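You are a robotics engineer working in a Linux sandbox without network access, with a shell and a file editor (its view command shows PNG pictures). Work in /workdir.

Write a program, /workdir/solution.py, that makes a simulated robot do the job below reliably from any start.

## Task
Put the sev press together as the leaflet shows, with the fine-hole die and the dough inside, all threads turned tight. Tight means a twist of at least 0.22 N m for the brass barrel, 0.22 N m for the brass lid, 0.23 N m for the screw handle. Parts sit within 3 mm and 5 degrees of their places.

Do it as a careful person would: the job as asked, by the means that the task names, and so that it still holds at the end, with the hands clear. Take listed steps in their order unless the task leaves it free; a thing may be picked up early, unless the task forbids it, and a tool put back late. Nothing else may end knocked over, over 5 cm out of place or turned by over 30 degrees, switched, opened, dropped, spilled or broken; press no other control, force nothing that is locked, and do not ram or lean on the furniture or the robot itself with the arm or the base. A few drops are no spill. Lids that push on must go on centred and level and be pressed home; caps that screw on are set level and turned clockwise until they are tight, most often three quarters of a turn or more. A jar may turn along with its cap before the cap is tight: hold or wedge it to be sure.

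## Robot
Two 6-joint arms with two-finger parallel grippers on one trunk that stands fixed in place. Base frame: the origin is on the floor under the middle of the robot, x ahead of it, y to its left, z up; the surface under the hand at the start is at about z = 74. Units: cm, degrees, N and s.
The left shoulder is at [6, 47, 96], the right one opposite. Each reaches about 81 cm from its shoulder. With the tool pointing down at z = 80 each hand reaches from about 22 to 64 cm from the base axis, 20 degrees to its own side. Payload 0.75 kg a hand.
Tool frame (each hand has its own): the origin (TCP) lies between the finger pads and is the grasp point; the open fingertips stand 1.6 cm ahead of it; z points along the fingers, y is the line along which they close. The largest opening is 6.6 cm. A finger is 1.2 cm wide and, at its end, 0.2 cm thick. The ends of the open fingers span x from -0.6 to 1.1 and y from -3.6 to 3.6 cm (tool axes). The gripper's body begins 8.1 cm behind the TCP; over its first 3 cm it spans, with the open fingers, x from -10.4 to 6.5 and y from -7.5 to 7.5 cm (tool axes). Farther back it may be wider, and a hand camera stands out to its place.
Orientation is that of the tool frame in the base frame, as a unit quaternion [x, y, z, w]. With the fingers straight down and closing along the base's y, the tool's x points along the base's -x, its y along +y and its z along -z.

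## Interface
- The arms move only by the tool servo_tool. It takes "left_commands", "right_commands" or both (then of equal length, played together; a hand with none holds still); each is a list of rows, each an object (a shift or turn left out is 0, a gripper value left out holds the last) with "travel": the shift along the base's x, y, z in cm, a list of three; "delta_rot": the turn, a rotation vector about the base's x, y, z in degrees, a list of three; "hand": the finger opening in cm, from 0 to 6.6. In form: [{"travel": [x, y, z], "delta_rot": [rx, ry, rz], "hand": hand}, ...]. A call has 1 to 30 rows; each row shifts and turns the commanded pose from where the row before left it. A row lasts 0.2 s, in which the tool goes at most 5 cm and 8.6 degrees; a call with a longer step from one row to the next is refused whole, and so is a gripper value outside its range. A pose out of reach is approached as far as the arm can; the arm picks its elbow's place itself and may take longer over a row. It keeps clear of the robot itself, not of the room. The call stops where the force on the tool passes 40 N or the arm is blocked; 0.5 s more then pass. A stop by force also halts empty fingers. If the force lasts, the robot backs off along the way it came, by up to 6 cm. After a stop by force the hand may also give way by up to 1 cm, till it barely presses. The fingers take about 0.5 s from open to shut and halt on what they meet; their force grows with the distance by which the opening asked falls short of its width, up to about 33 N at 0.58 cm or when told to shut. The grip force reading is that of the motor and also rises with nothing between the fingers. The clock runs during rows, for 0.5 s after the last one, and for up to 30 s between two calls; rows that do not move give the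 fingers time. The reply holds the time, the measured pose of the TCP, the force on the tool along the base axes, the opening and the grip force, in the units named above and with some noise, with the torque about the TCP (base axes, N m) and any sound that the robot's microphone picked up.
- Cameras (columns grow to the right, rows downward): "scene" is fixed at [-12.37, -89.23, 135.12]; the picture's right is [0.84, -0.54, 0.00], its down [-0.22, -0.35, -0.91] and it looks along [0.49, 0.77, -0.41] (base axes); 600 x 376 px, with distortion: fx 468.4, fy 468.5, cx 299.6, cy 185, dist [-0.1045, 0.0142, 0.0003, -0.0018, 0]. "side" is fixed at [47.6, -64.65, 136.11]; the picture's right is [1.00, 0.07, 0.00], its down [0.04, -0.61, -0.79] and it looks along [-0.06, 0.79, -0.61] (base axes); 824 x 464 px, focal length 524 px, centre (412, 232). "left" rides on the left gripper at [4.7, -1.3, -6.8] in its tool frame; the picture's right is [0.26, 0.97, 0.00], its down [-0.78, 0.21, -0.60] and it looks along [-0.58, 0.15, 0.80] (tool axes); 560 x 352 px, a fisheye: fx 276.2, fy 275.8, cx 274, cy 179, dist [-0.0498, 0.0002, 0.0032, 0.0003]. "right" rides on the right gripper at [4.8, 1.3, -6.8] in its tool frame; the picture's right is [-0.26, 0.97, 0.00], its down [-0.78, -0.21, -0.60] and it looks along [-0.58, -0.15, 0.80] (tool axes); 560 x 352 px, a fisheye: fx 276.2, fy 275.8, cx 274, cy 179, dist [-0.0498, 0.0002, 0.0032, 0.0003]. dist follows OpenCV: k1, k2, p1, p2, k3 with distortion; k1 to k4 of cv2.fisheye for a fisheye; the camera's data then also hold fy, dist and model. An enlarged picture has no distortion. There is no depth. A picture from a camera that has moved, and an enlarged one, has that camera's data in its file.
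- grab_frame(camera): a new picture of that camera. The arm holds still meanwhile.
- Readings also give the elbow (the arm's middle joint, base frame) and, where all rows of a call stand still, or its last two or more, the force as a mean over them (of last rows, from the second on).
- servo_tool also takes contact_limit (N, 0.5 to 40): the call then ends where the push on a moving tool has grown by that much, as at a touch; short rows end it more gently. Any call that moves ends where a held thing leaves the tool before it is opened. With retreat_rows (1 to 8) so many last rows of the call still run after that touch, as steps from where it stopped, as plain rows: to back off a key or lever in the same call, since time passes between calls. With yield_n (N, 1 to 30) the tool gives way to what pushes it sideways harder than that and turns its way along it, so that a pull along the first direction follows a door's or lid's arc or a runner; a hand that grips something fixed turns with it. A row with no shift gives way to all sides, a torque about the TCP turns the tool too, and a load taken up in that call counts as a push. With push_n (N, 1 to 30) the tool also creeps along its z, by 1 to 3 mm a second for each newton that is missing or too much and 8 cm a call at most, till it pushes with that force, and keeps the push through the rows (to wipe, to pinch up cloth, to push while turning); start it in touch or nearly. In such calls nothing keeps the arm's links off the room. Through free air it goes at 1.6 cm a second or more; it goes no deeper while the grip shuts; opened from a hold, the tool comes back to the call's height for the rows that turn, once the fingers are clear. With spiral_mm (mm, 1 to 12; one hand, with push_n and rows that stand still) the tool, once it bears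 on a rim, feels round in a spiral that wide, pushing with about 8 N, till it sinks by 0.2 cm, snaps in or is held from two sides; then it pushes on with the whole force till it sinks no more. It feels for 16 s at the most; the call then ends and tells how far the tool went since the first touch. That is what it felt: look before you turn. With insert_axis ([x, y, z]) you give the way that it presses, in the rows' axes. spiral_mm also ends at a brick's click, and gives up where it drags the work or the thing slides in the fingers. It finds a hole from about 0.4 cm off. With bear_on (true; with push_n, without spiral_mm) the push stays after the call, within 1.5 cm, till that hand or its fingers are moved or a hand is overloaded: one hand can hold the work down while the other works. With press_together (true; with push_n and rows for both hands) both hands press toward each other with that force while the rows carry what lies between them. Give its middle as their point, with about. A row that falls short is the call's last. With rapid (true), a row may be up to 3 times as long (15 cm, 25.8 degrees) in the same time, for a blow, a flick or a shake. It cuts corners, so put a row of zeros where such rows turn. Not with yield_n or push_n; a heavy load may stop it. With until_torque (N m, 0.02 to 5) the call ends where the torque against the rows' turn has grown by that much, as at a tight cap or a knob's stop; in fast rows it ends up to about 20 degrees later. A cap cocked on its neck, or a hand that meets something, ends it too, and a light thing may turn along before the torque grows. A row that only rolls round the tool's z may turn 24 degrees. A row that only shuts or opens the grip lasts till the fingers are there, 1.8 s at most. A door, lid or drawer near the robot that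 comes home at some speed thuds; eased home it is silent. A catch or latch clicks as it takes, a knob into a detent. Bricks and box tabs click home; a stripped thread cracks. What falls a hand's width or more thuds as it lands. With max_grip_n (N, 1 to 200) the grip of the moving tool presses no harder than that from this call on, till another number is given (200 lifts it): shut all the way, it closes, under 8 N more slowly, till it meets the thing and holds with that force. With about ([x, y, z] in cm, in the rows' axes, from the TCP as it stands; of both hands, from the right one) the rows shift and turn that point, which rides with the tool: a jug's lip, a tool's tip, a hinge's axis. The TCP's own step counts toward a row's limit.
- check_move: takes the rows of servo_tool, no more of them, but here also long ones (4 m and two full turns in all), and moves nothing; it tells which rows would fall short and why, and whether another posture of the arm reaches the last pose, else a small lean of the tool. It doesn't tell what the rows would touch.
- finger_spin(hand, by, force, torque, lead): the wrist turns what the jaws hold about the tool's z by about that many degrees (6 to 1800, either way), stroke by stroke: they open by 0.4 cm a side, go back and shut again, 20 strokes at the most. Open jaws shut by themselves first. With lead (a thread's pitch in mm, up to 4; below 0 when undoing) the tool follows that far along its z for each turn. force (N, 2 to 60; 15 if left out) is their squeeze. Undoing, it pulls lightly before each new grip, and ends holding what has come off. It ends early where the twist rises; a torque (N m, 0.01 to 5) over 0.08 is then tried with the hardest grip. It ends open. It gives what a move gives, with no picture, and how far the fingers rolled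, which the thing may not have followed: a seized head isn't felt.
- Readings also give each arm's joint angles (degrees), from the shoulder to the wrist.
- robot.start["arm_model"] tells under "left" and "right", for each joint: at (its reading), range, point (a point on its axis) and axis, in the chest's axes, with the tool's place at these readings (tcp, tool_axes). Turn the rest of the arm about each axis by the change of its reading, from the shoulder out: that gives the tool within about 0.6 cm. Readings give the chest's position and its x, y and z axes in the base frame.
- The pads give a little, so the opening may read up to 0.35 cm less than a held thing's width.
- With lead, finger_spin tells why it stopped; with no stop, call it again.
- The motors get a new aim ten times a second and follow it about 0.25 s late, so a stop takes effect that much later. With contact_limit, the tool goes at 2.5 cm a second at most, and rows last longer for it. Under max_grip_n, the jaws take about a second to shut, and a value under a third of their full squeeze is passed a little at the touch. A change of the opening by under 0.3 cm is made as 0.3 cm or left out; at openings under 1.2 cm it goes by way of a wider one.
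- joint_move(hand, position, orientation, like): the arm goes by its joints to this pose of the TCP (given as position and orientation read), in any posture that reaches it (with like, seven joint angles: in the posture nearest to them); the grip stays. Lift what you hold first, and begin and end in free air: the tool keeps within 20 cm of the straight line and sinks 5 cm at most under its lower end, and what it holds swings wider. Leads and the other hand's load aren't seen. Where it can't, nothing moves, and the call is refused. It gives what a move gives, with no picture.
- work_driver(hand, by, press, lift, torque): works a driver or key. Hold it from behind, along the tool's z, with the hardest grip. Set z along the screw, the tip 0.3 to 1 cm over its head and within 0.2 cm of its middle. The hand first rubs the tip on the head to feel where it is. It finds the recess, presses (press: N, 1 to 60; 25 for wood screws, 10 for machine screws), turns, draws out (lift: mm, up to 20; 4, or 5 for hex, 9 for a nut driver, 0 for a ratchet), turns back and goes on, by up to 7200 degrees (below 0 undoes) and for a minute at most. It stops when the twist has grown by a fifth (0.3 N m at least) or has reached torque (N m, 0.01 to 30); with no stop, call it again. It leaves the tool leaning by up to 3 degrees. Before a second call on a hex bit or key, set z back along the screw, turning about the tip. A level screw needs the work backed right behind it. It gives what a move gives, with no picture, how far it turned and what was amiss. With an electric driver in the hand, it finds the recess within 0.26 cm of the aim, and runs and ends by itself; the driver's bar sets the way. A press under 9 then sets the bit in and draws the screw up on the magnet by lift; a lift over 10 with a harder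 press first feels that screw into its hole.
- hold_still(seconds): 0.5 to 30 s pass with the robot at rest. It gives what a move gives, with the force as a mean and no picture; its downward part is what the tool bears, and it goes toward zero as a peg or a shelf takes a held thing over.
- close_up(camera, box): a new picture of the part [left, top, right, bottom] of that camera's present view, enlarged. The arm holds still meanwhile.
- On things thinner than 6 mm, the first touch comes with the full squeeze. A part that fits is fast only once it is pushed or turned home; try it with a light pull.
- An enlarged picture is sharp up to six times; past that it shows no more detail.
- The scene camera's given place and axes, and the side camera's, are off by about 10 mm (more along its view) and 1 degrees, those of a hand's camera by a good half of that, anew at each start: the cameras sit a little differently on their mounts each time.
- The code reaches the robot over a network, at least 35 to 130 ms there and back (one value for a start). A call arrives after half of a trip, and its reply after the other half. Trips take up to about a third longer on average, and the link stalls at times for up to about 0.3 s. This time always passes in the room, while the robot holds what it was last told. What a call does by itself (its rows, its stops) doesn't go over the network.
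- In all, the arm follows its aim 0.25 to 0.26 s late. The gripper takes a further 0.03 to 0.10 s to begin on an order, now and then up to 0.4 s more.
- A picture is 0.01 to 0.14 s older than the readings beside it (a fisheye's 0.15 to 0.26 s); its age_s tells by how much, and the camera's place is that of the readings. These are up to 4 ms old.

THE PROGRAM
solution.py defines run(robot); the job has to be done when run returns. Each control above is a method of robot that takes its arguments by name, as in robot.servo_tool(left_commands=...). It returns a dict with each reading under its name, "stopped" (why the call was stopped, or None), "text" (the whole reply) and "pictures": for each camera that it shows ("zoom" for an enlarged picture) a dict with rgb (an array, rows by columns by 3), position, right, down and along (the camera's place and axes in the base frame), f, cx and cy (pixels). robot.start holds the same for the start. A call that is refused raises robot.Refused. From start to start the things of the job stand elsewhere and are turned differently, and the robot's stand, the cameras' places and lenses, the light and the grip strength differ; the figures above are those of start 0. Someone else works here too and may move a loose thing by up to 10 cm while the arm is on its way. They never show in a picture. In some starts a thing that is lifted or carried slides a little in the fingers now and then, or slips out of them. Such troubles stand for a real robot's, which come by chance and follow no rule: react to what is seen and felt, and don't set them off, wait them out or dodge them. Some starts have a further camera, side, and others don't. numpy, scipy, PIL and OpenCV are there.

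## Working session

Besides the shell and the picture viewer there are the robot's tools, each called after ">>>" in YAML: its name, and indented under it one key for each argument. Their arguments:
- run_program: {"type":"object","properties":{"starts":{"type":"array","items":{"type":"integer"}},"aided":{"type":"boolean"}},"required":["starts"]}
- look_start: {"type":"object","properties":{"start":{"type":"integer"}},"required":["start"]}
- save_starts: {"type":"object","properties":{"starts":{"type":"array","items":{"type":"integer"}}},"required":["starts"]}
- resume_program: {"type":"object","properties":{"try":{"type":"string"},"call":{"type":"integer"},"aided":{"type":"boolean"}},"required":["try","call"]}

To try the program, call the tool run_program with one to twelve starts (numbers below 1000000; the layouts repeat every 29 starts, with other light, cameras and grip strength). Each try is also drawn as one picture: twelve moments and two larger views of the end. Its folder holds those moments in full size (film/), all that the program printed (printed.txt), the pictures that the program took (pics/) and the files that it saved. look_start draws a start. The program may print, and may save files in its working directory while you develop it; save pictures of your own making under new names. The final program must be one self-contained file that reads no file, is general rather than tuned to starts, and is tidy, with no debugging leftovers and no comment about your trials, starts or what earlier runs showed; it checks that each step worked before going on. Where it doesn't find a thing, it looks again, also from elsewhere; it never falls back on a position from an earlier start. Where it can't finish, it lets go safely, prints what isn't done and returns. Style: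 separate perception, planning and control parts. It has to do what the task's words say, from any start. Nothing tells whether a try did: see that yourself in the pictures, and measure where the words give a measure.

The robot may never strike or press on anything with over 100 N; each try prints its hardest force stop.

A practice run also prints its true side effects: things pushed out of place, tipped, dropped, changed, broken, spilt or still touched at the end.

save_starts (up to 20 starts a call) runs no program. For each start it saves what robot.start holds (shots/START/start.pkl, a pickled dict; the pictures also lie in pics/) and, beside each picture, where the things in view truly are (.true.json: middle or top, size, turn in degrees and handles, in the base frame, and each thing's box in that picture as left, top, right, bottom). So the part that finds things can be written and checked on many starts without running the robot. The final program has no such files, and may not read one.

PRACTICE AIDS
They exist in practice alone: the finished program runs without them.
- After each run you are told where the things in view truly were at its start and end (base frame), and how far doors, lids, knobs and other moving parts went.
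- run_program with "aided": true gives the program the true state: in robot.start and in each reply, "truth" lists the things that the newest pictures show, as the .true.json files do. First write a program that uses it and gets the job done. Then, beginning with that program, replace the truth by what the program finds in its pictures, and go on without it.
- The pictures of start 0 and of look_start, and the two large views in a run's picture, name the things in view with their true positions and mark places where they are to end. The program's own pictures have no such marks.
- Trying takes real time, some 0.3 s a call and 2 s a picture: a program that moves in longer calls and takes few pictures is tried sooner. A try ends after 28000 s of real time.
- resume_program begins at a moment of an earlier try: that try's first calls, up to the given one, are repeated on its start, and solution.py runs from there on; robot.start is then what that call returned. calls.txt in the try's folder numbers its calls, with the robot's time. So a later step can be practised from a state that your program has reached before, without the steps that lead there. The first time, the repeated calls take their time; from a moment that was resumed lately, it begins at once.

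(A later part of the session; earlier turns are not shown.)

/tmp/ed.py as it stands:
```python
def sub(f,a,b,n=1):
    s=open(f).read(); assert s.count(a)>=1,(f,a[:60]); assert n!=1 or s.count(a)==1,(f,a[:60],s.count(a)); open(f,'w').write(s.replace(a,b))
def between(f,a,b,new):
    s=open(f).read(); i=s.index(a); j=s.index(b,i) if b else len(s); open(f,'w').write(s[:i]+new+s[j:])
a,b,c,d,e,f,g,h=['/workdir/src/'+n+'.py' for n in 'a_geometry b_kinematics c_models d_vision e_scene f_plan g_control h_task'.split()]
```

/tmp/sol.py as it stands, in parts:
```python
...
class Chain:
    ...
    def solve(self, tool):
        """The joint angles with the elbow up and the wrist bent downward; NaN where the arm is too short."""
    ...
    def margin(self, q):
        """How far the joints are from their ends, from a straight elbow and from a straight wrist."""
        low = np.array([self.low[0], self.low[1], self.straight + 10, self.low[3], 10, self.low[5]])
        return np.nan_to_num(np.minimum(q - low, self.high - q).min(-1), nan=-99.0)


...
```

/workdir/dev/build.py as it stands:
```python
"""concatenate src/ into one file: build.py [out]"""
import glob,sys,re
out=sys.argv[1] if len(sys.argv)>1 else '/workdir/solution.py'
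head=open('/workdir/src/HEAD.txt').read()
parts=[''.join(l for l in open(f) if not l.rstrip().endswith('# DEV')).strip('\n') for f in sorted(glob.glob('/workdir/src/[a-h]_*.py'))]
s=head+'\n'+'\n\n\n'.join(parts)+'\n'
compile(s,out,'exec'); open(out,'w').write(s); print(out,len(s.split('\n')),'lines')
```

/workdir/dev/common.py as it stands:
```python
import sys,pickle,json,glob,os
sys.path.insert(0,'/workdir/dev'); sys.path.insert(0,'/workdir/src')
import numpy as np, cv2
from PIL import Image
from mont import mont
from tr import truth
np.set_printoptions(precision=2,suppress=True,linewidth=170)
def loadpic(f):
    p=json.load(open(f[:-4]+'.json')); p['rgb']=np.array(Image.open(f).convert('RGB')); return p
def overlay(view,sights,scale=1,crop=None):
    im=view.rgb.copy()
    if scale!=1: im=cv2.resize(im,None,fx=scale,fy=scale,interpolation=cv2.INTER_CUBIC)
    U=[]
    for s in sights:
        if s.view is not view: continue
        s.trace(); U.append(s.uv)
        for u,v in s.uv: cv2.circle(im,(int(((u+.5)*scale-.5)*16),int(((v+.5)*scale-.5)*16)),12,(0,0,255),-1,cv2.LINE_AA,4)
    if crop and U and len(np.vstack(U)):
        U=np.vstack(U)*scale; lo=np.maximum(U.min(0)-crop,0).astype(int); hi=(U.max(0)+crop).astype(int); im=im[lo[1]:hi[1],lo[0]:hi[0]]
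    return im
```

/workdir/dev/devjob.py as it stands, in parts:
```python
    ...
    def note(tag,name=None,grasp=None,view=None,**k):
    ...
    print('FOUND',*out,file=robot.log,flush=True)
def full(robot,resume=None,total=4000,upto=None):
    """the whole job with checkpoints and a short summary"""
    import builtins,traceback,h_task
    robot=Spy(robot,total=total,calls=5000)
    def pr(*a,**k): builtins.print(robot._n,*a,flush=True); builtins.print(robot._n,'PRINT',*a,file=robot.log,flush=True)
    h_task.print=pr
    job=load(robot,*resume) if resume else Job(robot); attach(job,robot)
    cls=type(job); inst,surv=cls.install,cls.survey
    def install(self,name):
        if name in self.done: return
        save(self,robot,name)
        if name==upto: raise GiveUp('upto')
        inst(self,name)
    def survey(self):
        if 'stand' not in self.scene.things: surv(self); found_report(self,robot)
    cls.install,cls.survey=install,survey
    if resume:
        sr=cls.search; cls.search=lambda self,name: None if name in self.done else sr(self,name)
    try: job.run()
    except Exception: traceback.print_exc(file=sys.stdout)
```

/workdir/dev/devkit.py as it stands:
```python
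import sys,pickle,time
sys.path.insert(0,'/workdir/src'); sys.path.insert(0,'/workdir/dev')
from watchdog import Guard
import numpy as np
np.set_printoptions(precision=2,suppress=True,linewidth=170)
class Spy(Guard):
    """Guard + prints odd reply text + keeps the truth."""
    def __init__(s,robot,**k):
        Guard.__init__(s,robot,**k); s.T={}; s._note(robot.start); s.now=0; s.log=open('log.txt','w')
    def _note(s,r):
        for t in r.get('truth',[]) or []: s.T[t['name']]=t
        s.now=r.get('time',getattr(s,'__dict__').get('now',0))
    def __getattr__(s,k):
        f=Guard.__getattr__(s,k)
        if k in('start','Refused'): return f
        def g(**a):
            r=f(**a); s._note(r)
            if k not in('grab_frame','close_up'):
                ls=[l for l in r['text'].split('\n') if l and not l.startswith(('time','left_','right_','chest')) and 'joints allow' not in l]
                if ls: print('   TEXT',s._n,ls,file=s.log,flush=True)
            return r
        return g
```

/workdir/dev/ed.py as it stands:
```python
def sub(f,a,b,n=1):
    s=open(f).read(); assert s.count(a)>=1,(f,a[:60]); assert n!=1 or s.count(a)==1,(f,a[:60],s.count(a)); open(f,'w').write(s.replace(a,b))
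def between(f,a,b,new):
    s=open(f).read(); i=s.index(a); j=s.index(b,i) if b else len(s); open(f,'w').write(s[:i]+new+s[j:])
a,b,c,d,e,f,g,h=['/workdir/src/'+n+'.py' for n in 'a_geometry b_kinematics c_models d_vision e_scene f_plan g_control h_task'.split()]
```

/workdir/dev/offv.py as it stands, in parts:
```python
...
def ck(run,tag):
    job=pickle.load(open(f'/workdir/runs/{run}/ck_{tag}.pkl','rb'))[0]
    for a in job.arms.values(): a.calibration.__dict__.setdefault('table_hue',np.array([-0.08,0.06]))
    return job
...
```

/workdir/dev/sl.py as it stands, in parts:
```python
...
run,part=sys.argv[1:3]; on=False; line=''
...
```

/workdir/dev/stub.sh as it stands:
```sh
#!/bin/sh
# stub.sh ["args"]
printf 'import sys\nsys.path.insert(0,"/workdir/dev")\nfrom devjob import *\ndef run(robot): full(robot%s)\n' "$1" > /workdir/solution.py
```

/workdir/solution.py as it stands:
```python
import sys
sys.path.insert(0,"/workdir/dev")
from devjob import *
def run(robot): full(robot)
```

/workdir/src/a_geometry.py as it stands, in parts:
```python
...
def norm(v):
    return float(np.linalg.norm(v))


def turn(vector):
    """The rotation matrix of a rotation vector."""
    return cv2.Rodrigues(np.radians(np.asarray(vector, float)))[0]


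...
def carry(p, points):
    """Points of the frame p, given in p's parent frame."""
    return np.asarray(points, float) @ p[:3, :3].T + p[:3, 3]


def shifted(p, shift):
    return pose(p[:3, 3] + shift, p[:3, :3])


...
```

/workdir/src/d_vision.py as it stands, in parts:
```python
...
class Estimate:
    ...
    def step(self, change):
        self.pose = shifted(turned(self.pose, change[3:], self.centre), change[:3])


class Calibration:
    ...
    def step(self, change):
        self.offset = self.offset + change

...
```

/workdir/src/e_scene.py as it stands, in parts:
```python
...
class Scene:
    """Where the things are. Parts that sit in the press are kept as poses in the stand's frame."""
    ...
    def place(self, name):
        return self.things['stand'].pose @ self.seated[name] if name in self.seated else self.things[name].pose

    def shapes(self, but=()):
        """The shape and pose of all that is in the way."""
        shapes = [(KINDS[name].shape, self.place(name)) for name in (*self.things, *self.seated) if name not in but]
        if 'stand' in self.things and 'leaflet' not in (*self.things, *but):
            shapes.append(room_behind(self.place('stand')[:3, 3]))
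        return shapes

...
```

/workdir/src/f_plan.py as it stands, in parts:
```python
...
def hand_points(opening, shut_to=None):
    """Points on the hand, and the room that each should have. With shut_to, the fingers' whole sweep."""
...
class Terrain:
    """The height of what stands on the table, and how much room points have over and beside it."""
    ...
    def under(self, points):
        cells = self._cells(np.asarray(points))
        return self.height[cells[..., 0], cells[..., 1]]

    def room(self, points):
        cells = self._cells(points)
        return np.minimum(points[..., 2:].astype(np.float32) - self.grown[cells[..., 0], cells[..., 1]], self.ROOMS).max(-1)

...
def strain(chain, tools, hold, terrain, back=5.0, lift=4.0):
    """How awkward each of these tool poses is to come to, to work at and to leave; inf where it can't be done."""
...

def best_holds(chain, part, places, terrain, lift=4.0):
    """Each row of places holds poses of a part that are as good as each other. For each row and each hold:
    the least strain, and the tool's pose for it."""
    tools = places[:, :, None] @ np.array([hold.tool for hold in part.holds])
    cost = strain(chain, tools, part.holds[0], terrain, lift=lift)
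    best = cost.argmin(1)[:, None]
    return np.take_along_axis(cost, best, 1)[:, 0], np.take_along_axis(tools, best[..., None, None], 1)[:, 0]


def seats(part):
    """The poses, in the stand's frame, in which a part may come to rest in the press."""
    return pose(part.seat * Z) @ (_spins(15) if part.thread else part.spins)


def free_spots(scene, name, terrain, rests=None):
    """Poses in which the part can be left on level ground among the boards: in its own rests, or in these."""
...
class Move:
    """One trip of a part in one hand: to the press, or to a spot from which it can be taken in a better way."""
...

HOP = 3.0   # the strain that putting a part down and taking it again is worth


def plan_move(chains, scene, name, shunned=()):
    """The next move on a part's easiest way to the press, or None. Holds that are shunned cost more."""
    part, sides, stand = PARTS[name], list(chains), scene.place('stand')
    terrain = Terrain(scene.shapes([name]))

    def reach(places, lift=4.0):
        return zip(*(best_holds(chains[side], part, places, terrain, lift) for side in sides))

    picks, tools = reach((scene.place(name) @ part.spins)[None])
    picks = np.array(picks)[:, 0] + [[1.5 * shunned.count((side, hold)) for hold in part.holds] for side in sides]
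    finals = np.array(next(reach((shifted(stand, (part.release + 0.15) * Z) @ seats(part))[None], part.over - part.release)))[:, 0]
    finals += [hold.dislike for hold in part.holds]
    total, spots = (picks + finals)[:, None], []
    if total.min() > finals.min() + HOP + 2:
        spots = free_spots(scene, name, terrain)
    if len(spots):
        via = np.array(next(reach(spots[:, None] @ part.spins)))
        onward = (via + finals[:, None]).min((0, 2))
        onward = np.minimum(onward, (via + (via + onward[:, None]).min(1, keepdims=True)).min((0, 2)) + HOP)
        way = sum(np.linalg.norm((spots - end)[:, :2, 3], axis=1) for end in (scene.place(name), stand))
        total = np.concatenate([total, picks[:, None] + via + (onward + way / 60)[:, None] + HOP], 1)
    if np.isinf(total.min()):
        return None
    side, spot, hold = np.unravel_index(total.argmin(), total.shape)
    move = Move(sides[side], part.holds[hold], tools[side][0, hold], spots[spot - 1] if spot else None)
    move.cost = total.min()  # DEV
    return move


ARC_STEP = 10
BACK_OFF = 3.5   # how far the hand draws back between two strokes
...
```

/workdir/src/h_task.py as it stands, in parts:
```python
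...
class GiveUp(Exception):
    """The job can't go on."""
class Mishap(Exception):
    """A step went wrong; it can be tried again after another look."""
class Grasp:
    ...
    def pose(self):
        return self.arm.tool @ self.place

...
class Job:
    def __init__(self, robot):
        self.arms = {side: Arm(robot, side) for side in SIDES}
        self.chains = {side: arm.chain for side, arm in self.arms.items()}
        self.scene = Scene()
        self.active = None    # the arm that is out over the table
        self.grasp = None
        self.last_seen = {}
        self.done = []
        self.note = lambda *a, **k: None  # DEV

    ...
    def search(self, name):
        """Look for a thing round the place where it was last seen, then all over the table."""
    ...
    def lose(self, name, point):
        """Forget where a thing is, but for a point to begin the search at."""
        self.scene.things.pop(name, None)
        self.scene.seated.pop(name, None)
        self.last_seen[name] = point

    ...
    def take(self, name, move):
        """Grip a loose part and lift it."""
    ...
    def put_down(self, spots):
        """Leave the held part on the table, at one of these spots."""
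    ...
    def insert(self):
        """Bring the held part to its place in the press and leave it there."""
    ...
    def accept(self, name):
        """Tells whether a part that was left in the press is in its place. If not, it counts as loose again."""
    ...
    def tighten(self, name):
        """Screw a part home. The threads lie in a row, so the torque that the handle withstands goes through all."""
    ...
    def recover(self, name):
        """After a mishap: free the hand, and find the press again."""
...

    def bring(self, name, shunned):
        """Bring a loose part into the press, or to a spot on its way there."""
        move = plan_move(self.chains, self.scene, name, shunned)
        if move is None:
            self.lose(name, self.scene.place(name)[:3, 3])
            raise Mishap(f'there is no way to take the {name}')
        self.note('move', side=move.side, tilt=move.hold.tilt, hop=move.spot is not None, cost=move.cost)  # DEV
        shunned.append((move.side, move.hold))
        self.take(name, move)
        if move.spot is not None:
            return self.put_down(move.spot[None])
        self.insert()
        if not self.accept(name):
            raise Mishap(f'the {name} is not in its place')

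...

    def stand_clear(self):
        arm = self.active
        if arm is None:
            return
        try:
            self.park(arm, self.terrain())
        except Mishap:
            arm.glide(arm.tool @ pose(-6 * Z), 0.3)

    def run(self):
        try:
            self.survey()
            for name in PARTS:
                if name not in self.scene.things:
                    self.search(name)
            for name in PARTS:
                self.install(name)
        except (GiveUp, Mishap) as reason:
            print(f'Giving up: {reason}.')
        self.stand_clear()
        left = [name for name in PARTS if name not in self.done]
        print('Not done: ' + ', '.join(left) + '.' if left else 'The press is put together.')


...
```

```bash
cd /workdir && cat > dev/t3.py <<'E'
from offv import *
for run,name in [('039_start20','handle'),('038_start8','handle')]:
    job=ck(run,name); sc=job.scene; part=PARTS[name]; P=sc.place(name)
    print(run,carry(P,[(0,0,0),(0,0,4),(5,0,6.9),(-5,0,6.9),(0,0,6.9)]).round(1).tolist())
    terrain=Terrain(sc.shapes([name]))
    print(terrain.under(carry(P,[(0,0,0),(0,0,4),(5,0,6.9),(-5,0,6.9),(0,0,6.9)])))
    print({n:sc.place(n)[:2,3].round().tolist() for n in sc.things})
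    for side,ch in job.chains.items():
        tools=((P@part.spins)[:,None]@np.array([h.tool for h in part.holds])).reshape(-1,4,4); q=ch.solve(tools); m=ch.margin(q); H=part.holds*2
        back=ch.solve(tools@pose(-5*Z)); up=ch.solve(pose(4*Z)@tools)
        pts,needs=hand_points(part.holds[0].opening,part.holds[0].width)
        for i in np.flatnonzero((m>-3)&(tools[:,2,2]<0.1)):
            w=carry(tools[i],pts); r=terrain.room(w)-needs
            if r.min()>-0.5: print(' ',side,H[i].tilt,H[i].width,'m',m[i].round(),ch.margin(back[i]).round(),ch.margin(up[i]).round(),'spare',r.min().round(2),pts[r.argmin()].round(1),terrain.under(w[r.argmin()]))
E
cd dev && timeout 570 python t3.py
```

```text
039_start20 [[32.4, -6.9, 75.9], [30.1, -3.6, 75.5], [24.3, -4.0, 75.9], [32.5, 1.6, 74.6], [28.4, -1.2, 75.2]]
[74.97 74.97 74.   74.   74.  ]
{'stand': [40.0, 14.0], 'die board': [37.0, 39.0], 'barrel board': [37.0, -12.0], 'leaflet': [56.0, 13.0], 'star die': [25.0, 34.0], 'handle': [32.0, -7.0]}
  left -36 1.3 m 13.0 18.0 18.0 spare -0.13 [ 0.9 -0.4  1.6] 74.0
  left -36 1.3 m 12.0 16.0 17.0 spare -0.17 [0.9 1.8 1.6] 74.0
  left 66 0.9 m 7.0 9.0 12.0 spare -0.28 [0.9 1.1 1.6] 74.97046
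  left -24 1.3 m 17.0 22.0 21.0 spare -0.18 [ 0.9 -0.4  1.6] 74.0
  left -24 1.3 m 16.0 21.0 20.0 spare -0.19 [0.9 1.8 1.6] 74.0
  left 78 0.9 m 20.0 28.0 24.0 spare -0.36 [0.9 1.1 1.6] 74.97048
  left -12 1.3 m 18.0 24.0 23.0 spare -0.18 [0.9 0.4 1.6] 74.97072
  left -12 1.3 m 17.0 23.0 21.0 spare -0.17 [0.9 0.4 1.6] 74.97078
  left 90 0.9 m 14.0 19.0 17.0 spare -0.33 [-0.4  1.8  1.6] 74.970406
  left 0 1.3 m 19.0 25.0 23.0 spare -0.3 [ 0.9 -1.8  1.6] 74.0
  left 0 1.3 m 19.0 25.0 23.0 spare -0.18 [-0.4 -0.4  1.6] 74.9707
  left 102 0.9 m 2.0 4.0 5.0 spare -0.37 [-0.4  1.8  1.6] 74.97042
  left 12 1.3 m 18.0 24.0 22.0 spare -0.2 [-0.4 -1.8  1.6] 74.0
  left 12 1.3 m 18.0 24.0 23.0 spare -0.18 [-0.4 -0.4  1.6] 74.97072
  right -36 1.3 m 22.0 25.0 26.0 spare -0.17 [0.9 1.8 1.6] 74.0
  right 66 0.9 m 5.0 3.0 9.0 spare -0.28 [0.9 1.1 1.6] 74.97046
  right -24 1.3 m -1.0 -99.0 3.0 spare -0.18 [ 0.9 -0.4  1.6] 74.0
  right -24 1.3 m 19.0 26.0 23.0 spare -0.19 [0.9 1.8 1.6] 74.0
  right 78 0.9 m 11.0 12.0 15.0 spare -0.36 [0.9 1.1 1.6] 74.97048
  right -12 1.3 m 10.0 10.0 14.0 spare -0.18 [0.9 0.4 1.6] 74.97072
  right -12 1.3 m 24.0 29.0 28.0 spare -0.17 [0.9 0.4 1.6] 74.97078
  right 90 0.9 m 15.0 18.0 19.0 spare -0.33 [-0.4  1.8  1.6] 74.970406
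  right 0 1.3 m 5.0 7.0 9.0 spare -0.3 [ 0.9 -1.8  1.6] 74.0
  right 0 1.3 m 17.0 21.0 21.0 spare -0.18 [-0.4 -0.4  1.6] 74.9707
  right 102 0.9 m 19.0 23.0 23.0 spare -0.37 [-0.4  1.8  1.6] 74.97042
  right 12 1.3 m 14.0 19.0 18.0 spare -0.2 [-0.4 -1.8  1.6] 74.0
  right 12 1.3 m 9.0 9.0 13.0 spare -0.18 [-0.4 -0.4  1.6] 74.97072
  right 114 0.9 m 20.0 25.0 25.0 spare -0.34 [-0.4  1.8  1.6] 74.97042
  right 126 0.9 m 20.0 25.0 25.0 spare -0.31 [-0.4  1.8  1.6] 74.970406
  right -126 0.9 m 21.0 26.0 25.0 spare -0.31 [ 0.9 -1.8  1.6] 74.970406
  right -114 0.9 m 20.0 25.0 25.0 spare -0.34 [ 0.9 -1.8  1.6] 74.97042
  right -102 0.9 m 18.0 23.0 23.0 spare -0.37 [ 0.9 -1.8  1.6] 74.97042
  right -90 0.9 m 15.0 18.0 19.0 spare -0.33 [ 0.9 -1.8  1.6] 74.970406
  right -78 0.9 m 10.0 11.0 14.0 spare -0.36 [-0.4 -1.1  1.6] 74.97048
  right -66 0.9 m 4.0 2.0 8.0 spare -0.28 [-0.4 -1.1  1.6] 74.97046
038_start8 [[32.0, -21.8, 75.5], [28.6, -19.8, 75.3], [23.6, -22.7, 74.9], [28.5, -14.0, 75.4], [26.1, -18.3, 75.2]]
[74.98 74.   74.   74.   74.  ]
{'stand': [47.0, 12.0], 'die board': [43.0, 39.0], 'barrel board': [42.0, -13.0], 'leaflet': [63.0, 16.0], 'star die': [31.0, 35.0], 'handle': [32.0, -22.0]}
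  right 78 0.9 m 23.0 31.0 29.0 spare -0.43 [0.9 0.4 1.6] 74.979095
  right 90 0.9 m 22.0 30.0 29.0 spare -0.38 [-0.4 -0.4  1.6] 74.97914
  right 0 1.3 m 25.0 33.0 32.0 spare -0.49 [ 0.9 -1.8  1.6] 74.97899
  right 102 0.9 m 27.0 35.0 33.0 spare -0.43 [-0.4 -0.4  1.6] 74.97914
  right 12 1.3 m 32.0 37.0 37.0 spare -0.48 [-0.4 -1.8  1.6] 74.97893
  right 114 0.9 m 36.0 43.0 41.0 spare -0.4 [-0.4 -0.4  1.6] 74.97915
  right 24 1.3 m 25.0 28.0 30.0 spare -0.45 [-0.4 -1.8  1.6] 74.97894
  right 126 0.9 m 31.0 36.0 37.0 spare -0.4 [-0.4 -1.1  1.6] 74.97917
  right -126 0.9 m 25.0 27.0 29.0 spare -0.4 [0.9 1.1 1.6] 74.97917
  right -114 0.9 m 35.0 38.0 39.0 spare -0.4 [0.9 0.4 1.6] 74.97915
  right -102 0.9 m 26.0 35.0 33.0 spare -0.43 [0.9 0.4 1.6] 74.97914
```

```bash
cd /workdir && python - <<'E'
import sys; sys.path.insert(0,'dev')
from ed import *
sub(f,'''    picks, tools = reach((scene.place(name) @ part.spins)[None])
    picks = np.array(picks)[:, 0] + [[1.5 * shunned.count((side, hold)) for hold in part.holds] for side in sides]
''','''    picks, tools = map(np.array, reach(np.array([shifted(scene.place(name), give * Z) @ part.spins for give in GIVES[:, 0]])))
    picks += 16 * GIVES
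    tools[..., 2, 3] -= GIVES / 2
    give = picks.argmin(1)
    picks = picks.min(1) + [[1.5 * shunned.count((side, hold)) for hold in part.holds] for side in sides]
''')
sub(f,"tools[side][0, hold], spots[spot - 1]","tools[side, give[side, hold], hold], spots[spot - 1]")
sub(f,'''HOP = 3.0   # the strain that putting a part down and taking it again is worth
''','''HOP = 3.0   # the strain that putting a part down and taking it again is worth
# Room that the fingers may lack at a part: they then grip it higher by half of that, and come closer to the ground.
GIVES = np.array([[0.0], [0.25], [0.5]])
''')
E
cat > dev/t3.py <<'E'
from offv import *
import time
for run,name in [('040_start21','barrel'),('039_start20','handle'),('038_start8','handle'),('040_start26','barrel'),('040_start26','handle'),('040_start26','die'),('040_start26','dough')]:
    job=ck(run,name); sc=job.scene; t1=time.process_time()
    m=plan_move(job.chains,sc,name)
    print(run,name,f'{time.process_time()-t1:.1f}s',m and (m.side,m.hold.tilt,round(m.cost,1),m.spot is not None and (m.spot[:3,3].round(),m.spot[:3,2].round(1))))
E
cd dev && timeout 570 python t3.py; cd ..; python dev/sl.py 040_start26 handle | cut -c1-200 | tail -42;  python dev/sl.py 040_start26 barrel | cut -c1-100 | tail -12
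```

```text
040_start21 barrel 1.3s ('right', 105, np.float64(6.8), (array([ 42., -12.,  77.]), array([-1. ,  0. , -0.1])))
039_start20 handle 1.5s ('right', 0, np.float64(11.5), (array([38., -5., 76.]), array([-0., -1.,  0.])))
038_start8 handle 1.4s ('right', 78, np.float64(12.6), False)
040_start26 barrel 0.1s ('right', 36, np.float64(2.5), False)
040_start26 handle 0.1s ('right', 54, np.float64(2.9), False)
040_start26 die 0.1s ('left', 36, np.float64(3.5), False)
040_start26 dough 0.2s ('right', 36, np.float64(2.4), False)

CK handle call 1058 t 1644.4
1058 move side=right tilt=54 hop=False cost=2.92 1061c0.45 e[0.23 -0.09 -0.12] t91/92 1064c0.62 e[0.4 -0.25 -0.06] t92/92 g0.89 1069h0.75 1075h0.78 p-0.02 e[0.04 0.05 -0.05] t1/0 PEEK0.70 [-4.24 4.24 
1095 insp (0.76, 0.78) off[0. 0. 0.] lean0.00 e[-0.01 0.04 -0.05] t0/0
1095 S l-48 30+-10.00: (0.65 dz-0.05) g2.27 30 slip-0(0.62)
1110 S r-48 50+20.00: (0.63 dz0.03) g2.27 50 slip0(0.64)
1123 S r-48 30+-10.00: (0.65 dz0.01) g2.27 30 slip-0(0.63)
1134 S l-48 80+10.00: (0.57 dz-0.01) g2.27 60* 20 slip2(0.67)
1148 S l-60 20+-0.00: (0.56 dz-0.05) g2.30 20 slip-0(0.57)
1161 S r-48 50+20.00: (0.63 dz0.04) g2.27 49 slip0(0.66)
1173 S r-48 30+-0.00: (0.65 dz0.01) g2.27 30 slip0(0.61)
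1190 S l-48 70+20.00: (0.53 dz-0.01) g2.30 64* 5 slip-0(0.66)
1207 S l-60 30+-0.00: (0.64 dz-0.05) g2.27 30 slip1(0.52)
1218 S r-48 60+20.00: (0.63 dz0.04) g2.27 54 5 slip-1(0.62)
1232 S r-48 30+-10.00: (0.62 dz0.) g2.27 30 slip-0(0.62)
1244 S l-48 70+10.00: (0.56 dz-0.01) g2.27 57* 12 slip1(0.70)
1257 S l-72 30+-0.00: (0.58 dz-0.05) g2.30 29 slip-2(0.59)
1267 S r-48 60+10.00: (0.63 dz0.03) g2.27 53 6 slip-0(0.64)
1281 S r-48 20+-10.00: (0.67 dz-0.) g2.27 20 slip-0(0.63)
1292 S l-48 80+10.00: (0.54 dz-0.01) g2.27 57* 22 slip2(0.69)
1306 S l-60 20+-0.00: (0.59 dz-0.06) g2.30 20 slip-0(0.54)
1316 S r-48 50+20.00: (0.63 dz0.03) g2.27 49 slip1(0.68)
1330 S r-48 30+-0.00: (0.65 dz0.01) g2.27 30 slip0(0.60)
1344 S l-48 70+20.00: (0.54 dz-0.01) g2.27 69 slip-0(0.61)
1358 S l-48 30+-10.00: (0.59 dz-0.05) g2.27 30 slip-0(0.64)
1374 S r-48 60+20.00: (0.64 dz0.04) g2.27 59 slip1(0.65)
1388 S r-48 30+-10.00: (0.68 dz0.) g2.27 30 slip0(0.65)
1400 S l-48 80+10.00: (0.56 dz-0.01) g2.27 54* 26 slip2(0.69)
1414 S l-60 20+-0.00: (0.55 dz-0.06) g2.30 20 slip-1(0.59)
1426 S r-48 50+20.00: (0.64 dz0.03) g2.27 49 slip-0(0.67)
1438 S r-48 30+-0.00: (0.64 dz0.01) g2.27 30 slip0(0.61)
1452 S l-48 80+10.00: (0.57 dz-0.01) g2.27 59* 21 slip1(0.68)
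1466 S l-72 30+-0.00: (0.57 dz-0.06) g2.30 30 slip-0(0.59)
1476 S r-48 60+10.00: (0.62 dz0.03) g2.27 54 6 slip2(0.67)
1494 S r-48 20+-10.00: (0.68 dz-0.) g2.27 19* slip-0(0.74)
1504 S l-48 80+10.00: (0.56 dz-0.01)
554 S r-36 40+0.00: (0.46 dz0.01) g5.54 40
564 S r-48 70+-0.00: (0.61 dz-0.01) g5.56 63* 6
576 S r-36 40+0.00: (0.54 dz0.06) g5.56 40
586 S r-36 40+0.00: (0.53 dz0.05) g5.56 39
596 S r-36 40+0.00: (0.52 dz0.03) g5.51 39
607 S r-36 40+-0.00: (0.52 dz0.01) g5.51 39
617 S r-36 40+-0.00: (0.54 dz-0.) g5.56 39
627 S r-36 40+0.00: (0.51 dz-0.02) g5.56 40
638 S r-36 40+0.00: (0.52 dz0.06) g5.51 24* 12*
649 S r-48 40+0.00: (0.53 dz0.05) g5.48 2*
663 tight turns=3.01 stops=3
665 insp (0.54, 0.57) off[0. 0. 0.] lean0.00 e[0.1 0. 0.05] t0/0
```

```bash
cd /workdir && sed -i 's/total=4000/total=11000/' dev/devjob.py && cat dev/watchdog.py | head -24; python dev/build.py && wc -l solution.py && timeout 60 python -c "import solution" && sed -n 1,32p solution.py; grep -c DEV solution.py
```

```text
"""Kills the program if it goes too long without a robot call, or runs too long in all."""
import threading,time,os,sys,faulthandler
class Guard:
    def __init__(s,robot,idle=120,total=1500,calls=2500):
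        s._r=robot;s._t=s._t0=time.time();s._n=0;s._max=calls;s._in=False
        def watch():
            while True:
                time.sleep(2)
                if (not s._in and time.time()-s._t>idle) or time.time()-s._t0>total:
                    print('WATCHDOG',flush=True); faulthandler.dump_traceback(file=sys.stdout); os._exit(3)
        threading.Thread(target=watch,daemon=True).start()
    def __getattr__(s,k):
        v=getattr(s._r,k)
        if k in('start','Refused'): return v
        def f(**a):
            s._n+=1
            if s._n>s._max: print('WATCHDOG calls',flush=True); os._exit(3)
            s._in=True
            try: return v(**a)
            finally: s._t=time.time(); s._in=False
        return f
/workdir/solution.py 2156 lines
2155 solution.py
"""Puts the sev press together: dish, yoke, fine-hole die, barrel, dough, piston, lid and handle.

Perception  fits models of the things to the edges in the hand cameras' pictures, and learns each arm's errors from them.
Planning    chooses the hand, the hold, the route, and the strokes that turn a thread.
Control     moves an arm's true joints against their sag and friction.
The job     brings each part to the press, looks that it is in its place, and screws it tight.
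"""

import functools
import itertools
import math

import cv2
import numpy as np
from scipy import ndimage
from scipy.spatial.transform import Rotation

# ======================================================================================
# Geometry: poses are 4 x 4 matrices, lengths are in cm and angles in degrees.
# ======================================================================================

X, Y, Z = np.eye(3)


def unit(v):
    v = np.asarray(v, float)
    return v / np.maximum(np.linalg.norm(v, axis=-1, keepdims=True), 1e-12)


def norm(v):
    return float(np.linalg.norm(v))

0
```

>>> run_program:
  starts: [104,105]

```text
start 104: the program ran to its end; ended at 1332 s after 633 calls; force stops 0; side effects: none; picture: runs/041_start104/film.png
truly, at the start (base frame, cm): press stand middle [35.2, 5.3, 77.2], turned -87.0 degrees; catch dish middle [37.4, 37.3, 76.3], turned -85.0 degrees; brass yoke middle [51.5, 44.2, 76.2], turned -104.0 degrees; fine-hole die middle [43.7, 23.8, 75.7], turned -50.0 degrees; dough roll middle [50.5, -2.2, 76.8], turned -137.0 degrees; brass piston middle [37.0, -12.0, 76.7], turned -90.0 degrees; brass barrel middle [49.7, -14.5, 77.7], turned -58.0 degrees; brass lid middle [36.3, -21.5, 77.0], turned -90.0 degrees; screw handle middle [27.1, 7.4, 75.5], turned -74.0 degrees; die board middle [38.2, 33.8, 74.5], turned -85.0 degrees; star die middle [26.8, 28.8, 75.7], turned -85.0 degrees; barrel board middle [37.5, -17.0, 76.1], turned -90.0 degrees; leaflet middle [68.1, 6.3, 87.3], turned -86.0 degrees
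truly, at the end (base frame, cm): press stand middle [35.2, 5.3, 77.2], turned -87.0 degrees; catch dish middle [35.2, 5.2, 76.5], turned 75.0 degrees; brass yoke middle [35.2, 5.3, 79.6], turned 92.0 degrees; fine-hole die middle [35.2, 5.3, 81.0], turned -69.0 degrees; dough roll middle [35.4, 5.2, 83.3], turned -167.0 degrees; brass piston middle [35.3, 5.3, 87.8], turned -140.0 degrees; brass barrel middle [35.2, 5.3, 83.9], turned -121.0 degrees; brass lid middle [35.2, 5.3, 89.2], turned 155.0 degrees; screw handle middle [27.0, 7.3, 75.5], turned -71.0 degrees; napkin middle [35.7, -52.9, 75.5], its own corners [[38.2, -50.4, 74.0], [42.6, -56.4, 75.9], [37.0, -66.0, 74.1], [24.5, -43.9, 74.1]], 38% lying open; die board middle [38.2, 33.9, 74.5], turned -85.0 degrees; star die middle [26.8, 28.8, 75.7], turned -85.0 degrees; barrel board middle [37.5, -17.0, 76.1], turned -90.0 degrees
Trying again: the dish is not where it was.
Trying again: there is no way to take the handle.
Trying again: there is no way to take the handle.
Trying again: there is no way to take the handle.
Trying again: there is no way to take the handle.
Trying again: there is no way to take the handle.
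Trying again: there is no way to take the handle.
Trying again: there is no way to take the handle.
Giving up: the handle could not be fitted.
Not done: handle.

start 105: the program ran to its end; ended at 1116 s after 626 calls; force stops 0; side effects: none; picture: runs/041_start105/film.png
truly, at the start (base frame, cm): press stand middle [35.9, 7.3, 77.2], turned -83.0 degrees; catch dish middle [37.0, 37.4, 76.3], turned -91.0 degrees; brass yoke middle [51.7, 41.0, 76.2], turned -108.0 degrees; fine-hole die middle [21.9, 42.5, 75.5], turned 94.0 degrees; dough roll middle [49.7, -13.9, 77.8], turned -180.0 degrees; brass piston middle [36.6, -12.4, 76.7], turned -88.0 degrees; brass barrel middle [50.7, -29.9, 77.0], turned -124.0 degrees; brass lid middle [36.2, -21.9, 77.0], turned -88.0 degrees; screw handle middle [27.2, -24.3, 76.2], turned -105.0 degrees; barrel board middle [37.3, -17.4, 76.1], turned -88.0 degrees; star die middle [25.5, 30.0, 75.7], turned -91.0 degrees; die board middle [37.4, 33.9, 74.5], turned -91.0 degrees; leaflet middle [65.9, 7.0, 87.3], turned -84.0 degrees
truly, at the end (base frame, cm): press stand middle [35.9, 7.4, 77.2], turned -83.0 degrees; catch dish middle [35.9, 7.5, 76.5], turned 94.0 degrees; brass yoke middle [35.9, 7.4, 79.6], turned 97.0 degrees; fine-hole die middle [35.8, 7.5, 81.0], turned 147.0 degrees; dough roll middle [35.8, 7.5, 83.3], turned 164.0 degrees; brass piston middle [35.9, 7.4, 87.8], turned -16.0 degrees; brass barrel middle [35.9, 7.4, 83.9], turned -64.0 degrees; brass lid middle [35.9, 7.4, 89.2], turned 87.0 degrees; screw handle middle [35.9, 7.4, 93.6], turned -173.0 degrees; napkin middle [35.6, -52.9, 75.5], its own corners [[38.2, -50.4, 74.0], [42.6, -56.4, 75.9],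 [37.0, -66.0, 74.1], [24.5, -43.9, 74.1]], 38% lying open; die board middle [37.4, 33.9, 74.5], turned -91.0 degrees; star die middle [25.6, 30.0, 75.7], turned -91.0 degrees; barrel board middle [37.3, -17.4, 76.1], turned -88.0 degrees
The press is put together.
```

View /workdir/runs/041_start104/film.png

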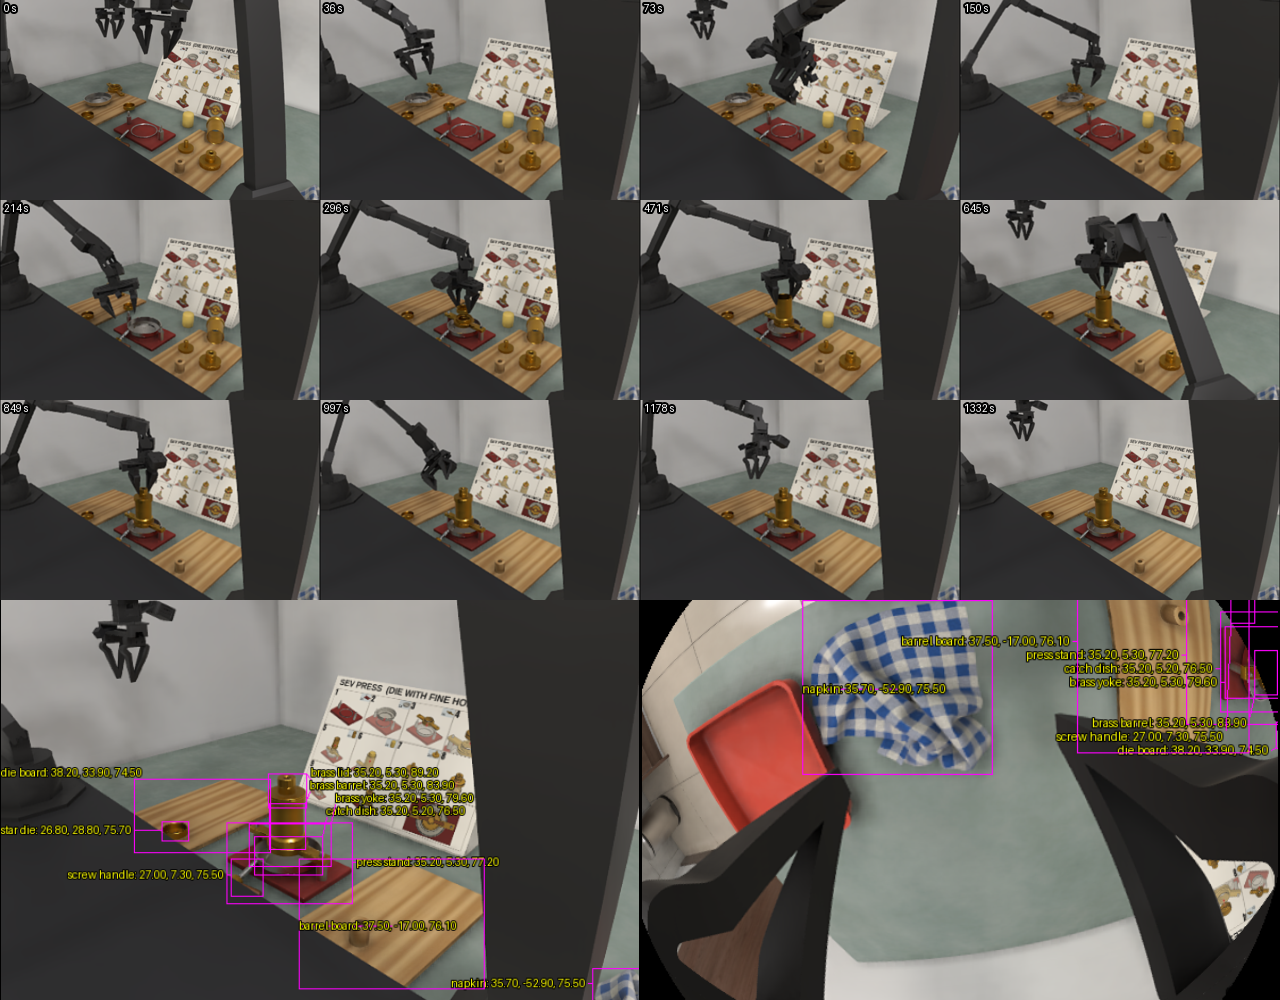

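```bash
cd /workdir && python - <<'E'
import sys; sys.path.insert(0,'dev')
from ed import *
between(f,"def best_holds(","def seats(",'''def best_holds(chains, part, places, terrain, lift=4.0):
    """Each row of places holds poses of a part that are as good as each other. For each arm, row and hold:
    the least strain, and the tool's pose for it."""
    tools = places[:, :, None] @ np.array([hold.tool for hold in part.holds])
    cost = np.array([strain(chain, tools, part.holds[0], terrain, lift=lift) for chain in chains.values()])
    rows, holds = np.ogrid[:len(places), :len(part.holds)]
    return cost.min(2), tools[rows, cost.argmin(2), holds]


''')
between(f,"def plan_move(","ARC_STEP = 10",'''def plan_picks(chains, scene, name):
    """For each arm and hold: the least strain of taking a loose part, and the tool's pose for it."""
    places = np.array([shifted(scene.place(name), give * Z) @ PARTS[name].spins for give in GIVES[:, 0]])
    cost, tools = best_holds(chains, PARTS[name], places, Terrain(scene.shapes([name])))
    cost += 16 * GIVES
    tools[..., 2, 3] -= GIVES / 2
    arms, holds = np.ogrid[:cost.shape[0], :cost.shape[2]]
    return cost.min(1), tools[arms, cost.argmin(1), holds]


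def foreseen(scene, name):
    """The scene as it will be when it is this part's turn."""
    later = Scene()
    later.seated = {earlier: seats(PARTS[earlier])[0] for earlier in list(PARTS)[:list(PARTS).index(name)]}
    later.things = {other: estimate for other, estimate in scene.things.items() if other not in later.seated}
    return later


def hemmed_in(chains, scene, name):
    """Whether a loose part will be much harder to take once the press has grown beside it."""
    now, later = (plan_picks(chains, when, name)[0].min() for when in (scene, foreseen(scene, name)))
    return later > now + HOP


def plan_move(chains, scene, name, shunned=(), early=False):
    """The next move on a part's easiest way to the press, or None. Holds that are shunned cost more.
    Early, before its turn, the part can only go to another spot."""
    part, sides, stand = PARTS[name], list(chains), scene.place('stand')
    terrain, later = Terrain(scene.shapes([name])), Terrain(foreseen(scene, name).shapes([name]))
    picks, tools = plan_picks(chains, scene, name)
    picks += [[1.5 * shunned.count((side, hold)) for hold in part.holds] for side in sides]
    places = shifted(stand, (part.release + 0.15) * Z) @ seats(part)
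    finals = best_holds(chains, part, places[None], later, part.over - part.release)[0][:, 0] + [hold.dislike for hold in part.holds]
    total, spots = (picks + (np.inf if early else finals))[:, None], []
    if total.min() > finals.min() + HOP + 2:
        spots = free_spots(scene, name, terrain)
    if len(spots):
        there, back = (best_holds(chains, part, spots[:, None] @ part.spins, when)[0] for when in (terrain, later))
        onward = (back + finals[:, None]).min((0, 2))
        onward = np.minimum(onward, (back + (back + onward[:, None]).min(1, keepdims=True)).min((0, 2)) + HOP)
        way = sum(np.linalg.norm((spots - end)[:, :2, 3], axis=1) for end in (scene.place(name), stand))
        total = np.concatenate([total, picks[:, None] + there + (onward + way / 60)[:, None] + HOP], 1)
    if np.isinf(total.min()):
        return None
    side, spot, hold = np.unravel_index(total.argmin(), total.shape)
    move = Move(sides[side], part.holds[hold], tools[side, hold], spots[spot - 1] if spot else None)
    move.cost = total.min()  # DEV
    return move


''')
between(h,"    def bring(self","    def stand_clear(",'''    def bring(self, name, early=False):
        """Bring a loose part into the press, or to a spot on its way there."""
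        shunned = self.tried.setdefault(name, [])
        move = plan_move(self.chains, self.scene, name, shunned, early)
        if move is None:
            self.lose(name, self.scene.place(name)[:3, 3])
            raise Mishap(f'there is no way to take the {name}')
        self.note('move', side=move.side, tilt=move.hold.tilt, hop=move.spot is not None, cost=move.cost)  # DEV
        shunned.append((move.side, move.hold))
        self.take(name, move)
        if move.spot is not None:
            return self.put_down(move.spot[None])
        self.insert()
        if not self.accept(name):
            raise Mishap(f'the {name} is not in its place')

    def attempts(self, count):
        """Counts the attempts at a step."""

    def make_room(self, name):
        """Make sure of where a part lies, and move it away if the growing press would hem it in."""
        for _ in range(6):
            with self.recovering(name):
                if name not in self.scene.things:
                    self.search(name)
                if not hemmed_in(self.chains, self.scene, name):
                    return
                self.bring(name, early=True)

    def install(self, name):
        scene = self.scene
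        for _ in range(14):
            with self.recovering(name):
                if name in scene.things:
                    self.bring(name)
                elif name not in scene.seated:
                    self.search(name)
                if name in scene.seated:
                    if PARTS[name].thread:
                        self.tighten(name)
                    return self.done.append(name)
        raise GiveUp(f'the {name} could not be fitted')

''')
sub(h,'''    def attempts(self, count):
        """Counts the attempts at a step."""
''','''    @contextlib.contextmanager
    def recovering(self, name):
        """An attempt with a part. After a mishap, all is made ready for the next one."""
        try:
            yield
        except Mishap as mishap:
            print(f'Trying again: {mishap}.')
            self.recover(name)
''')
sub(h,"        self.last_seen = {}\n","        self.last_seen = {}\n        self.tried = {}       # the hands and holds by which each part has been taken\n")
sub(h,'''            for name in PARTS:
                if name not in self.scene.things:
                    self.search(name)
''','''            for name in PARTS:
                if name not in self.scene.things:
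                    self.search(name)
            for name in PARTS:
                self.make_room(name)
''')
sub(h,'"""Make sure of where a part lies, and move it away if the growing press would hem it in."""','"""Move a part away if the growing press would hem it in."""')
sub(a,"import functools\n","import contextlib\nimport functools\n")
sub('/workdir/dev/devjob.py',"        sr=cls.search;","        cls.make_room=lambda *a: None; job.__dict__.setdefault('tried',{})\n        sr=cls.search;")
E
head -12 src/a_geometry.py; cat src/HEAD.txt | tail -5; cat > dev/t3.py <<'E'
from offv import *
import time
seen=set()
for d in sorted(glob.glob('/workdir/runs/0[34]*/ck_dish.pkl'))[::-1]:
    run=d.split('/')[-2]; lay=int(run.split('start')[1])%29
    if lay in seen or int(run[:3])<37: continue
    seen.add(lay); job=ck(run,'dish'); sc=job.scene; out=[]
    for name in PARTS:
        if name not in sc.things: continue
        hem=hemmed_in(job.chains,sc,name); m=plan_move(job.chains,foreseen(sc,name),name)
        out.append(f"{name[:3]}{'!HEM'*int(hem)}:{m and round(m.cost,1)}{'h'*int(bool(m and m.spot is not None))}")
    print(lay,*out,flush=True)
E
cd dev && timeout 570 python t3.py
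```

```text
import contextlib
import functools
import itertools
import math

import cv2
import numpy as np
from scipy import ndimage
from scipy.spatial.transform import Rotation

# ======================================================================================
# Geometry: poses are 4 x 4 matrices, lengths are in cm and angles in degrees.
Perception  fits models of the things to the edges in the hand cameras' pictures, and learns each arm's errors from them.
Planning    chooses the hand, the hold, the route, and the strokes that turn a thread.
Control     moves an arm's true joints against their sag and friction.
The job     brings each part to the press, looks that it is in its place, and screws it tight.
"""
6 dis:0.3 yok:0.5 die:1.2 bar:2.6 dou:0.3 pis:2.2 lid:1.9 han:3.7
5 dis:0.6 yok:1.9 die:2.1 bar:2.4 dou:3.3 pis:0.8 lid:0.5 han:2.6
4 dis:0.4 yok:1.2 die:1.7 bar:6.5h dou:1.7 pis:2.0 lid:1.9 han:2.5
26 dis:1.4 yok:3.6 die:3.6 bar:2.5 dou:2.6 pis:2.5 lid:2.6 han:2.9
21 dis:1.1 yok:2.8 die:2.7 bar:6.8h dou:1.3 pis:1.8 lid:1.2 han:2.8
10 dis:0.3 yok:0.4 die:1.2 bar:3.4 dou:2.7 pis:2.6 lid:2.7 han:3.1
3 dis:0.3 yok:1.8 die:1.4 bar:3.0 dou:2.4 pis:2.5 lid:2.7 han:2.6
27 dis:0.4 yok:2.6 die:2.1 bar:2.6 dou:0.7 pis:1.0 lid:0.6 han:3.6
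20 dis:0.3 yok:0.1 die:1.3 bar:2.8 dou:2.3 pis:1.4 lid:2.2 han:11.5h
16 dis:0.3 yok:0.1 die:2.4 bar:1.9 dou:0.4 pis:1.4 lid:1.3 han:7.1h
15 dis:0.3 yok:1.3 die:1.6 bar:3.5 dou:9.1h pis:2.3 lid:4.7h han:7.7
13 dis:0.5 yok:1.7 die:1.9 bar:2.3 dou:1.5 pis:1.3 lid:1.1 han:2.4
8 dis:0.3 yok:0.6 die:1.2 bar:8.4h dou:0.2 pis:1.7 lid:2.7 han:12.6
7 dis:0.3 yok:0.6 die:1.2 bar:3.4 dou:1.0 pis:1.3 lid:1.0 han:2.6
12 dis:0.4 yok:1.3 die:1.7 bar:4.4 dou:1.0 pis:1.2 lid:1.0 han:7.3h
11 dis:0.4 yok:0.2 die:1.0 bar:3.4 dou:0.4 pis:1.7 lid:1.1 han:3.0
1 dis:1.6 yok:3.3 die:3.2 bar:7.0h dou:1.0 pis:1.4 lid:1.1 han:2.5
9 dis:0.3 yok:1.3 die:2.0 bar:2.9 dou:0.5 pis:0.9 lid:0.5 han:7.4h
25 dis:0.2 yok:0.7 die:1.5 bar:2.6 dou:0.6 pis:1.2 lid:0.8 han:9.1h
2 dis:0.3 yok:1.0 die:1.5 bar:3.9 dou:0.6 pis:0.9 lid:0.5 han:3.5
14 dis:1.2 yok:3.1 die:2.8 bar:2.7 dou:3.2 pis:0.7 lid:0.5 han:3.5
0 dis:0.3 yok:0.2 die:1.4 bar:2.6 dou:2.8 pis:2.0 lid:2.6 han:4.0
```

```bash
cd /workdir && dev/stub.sh
```

```text
(no output)
```

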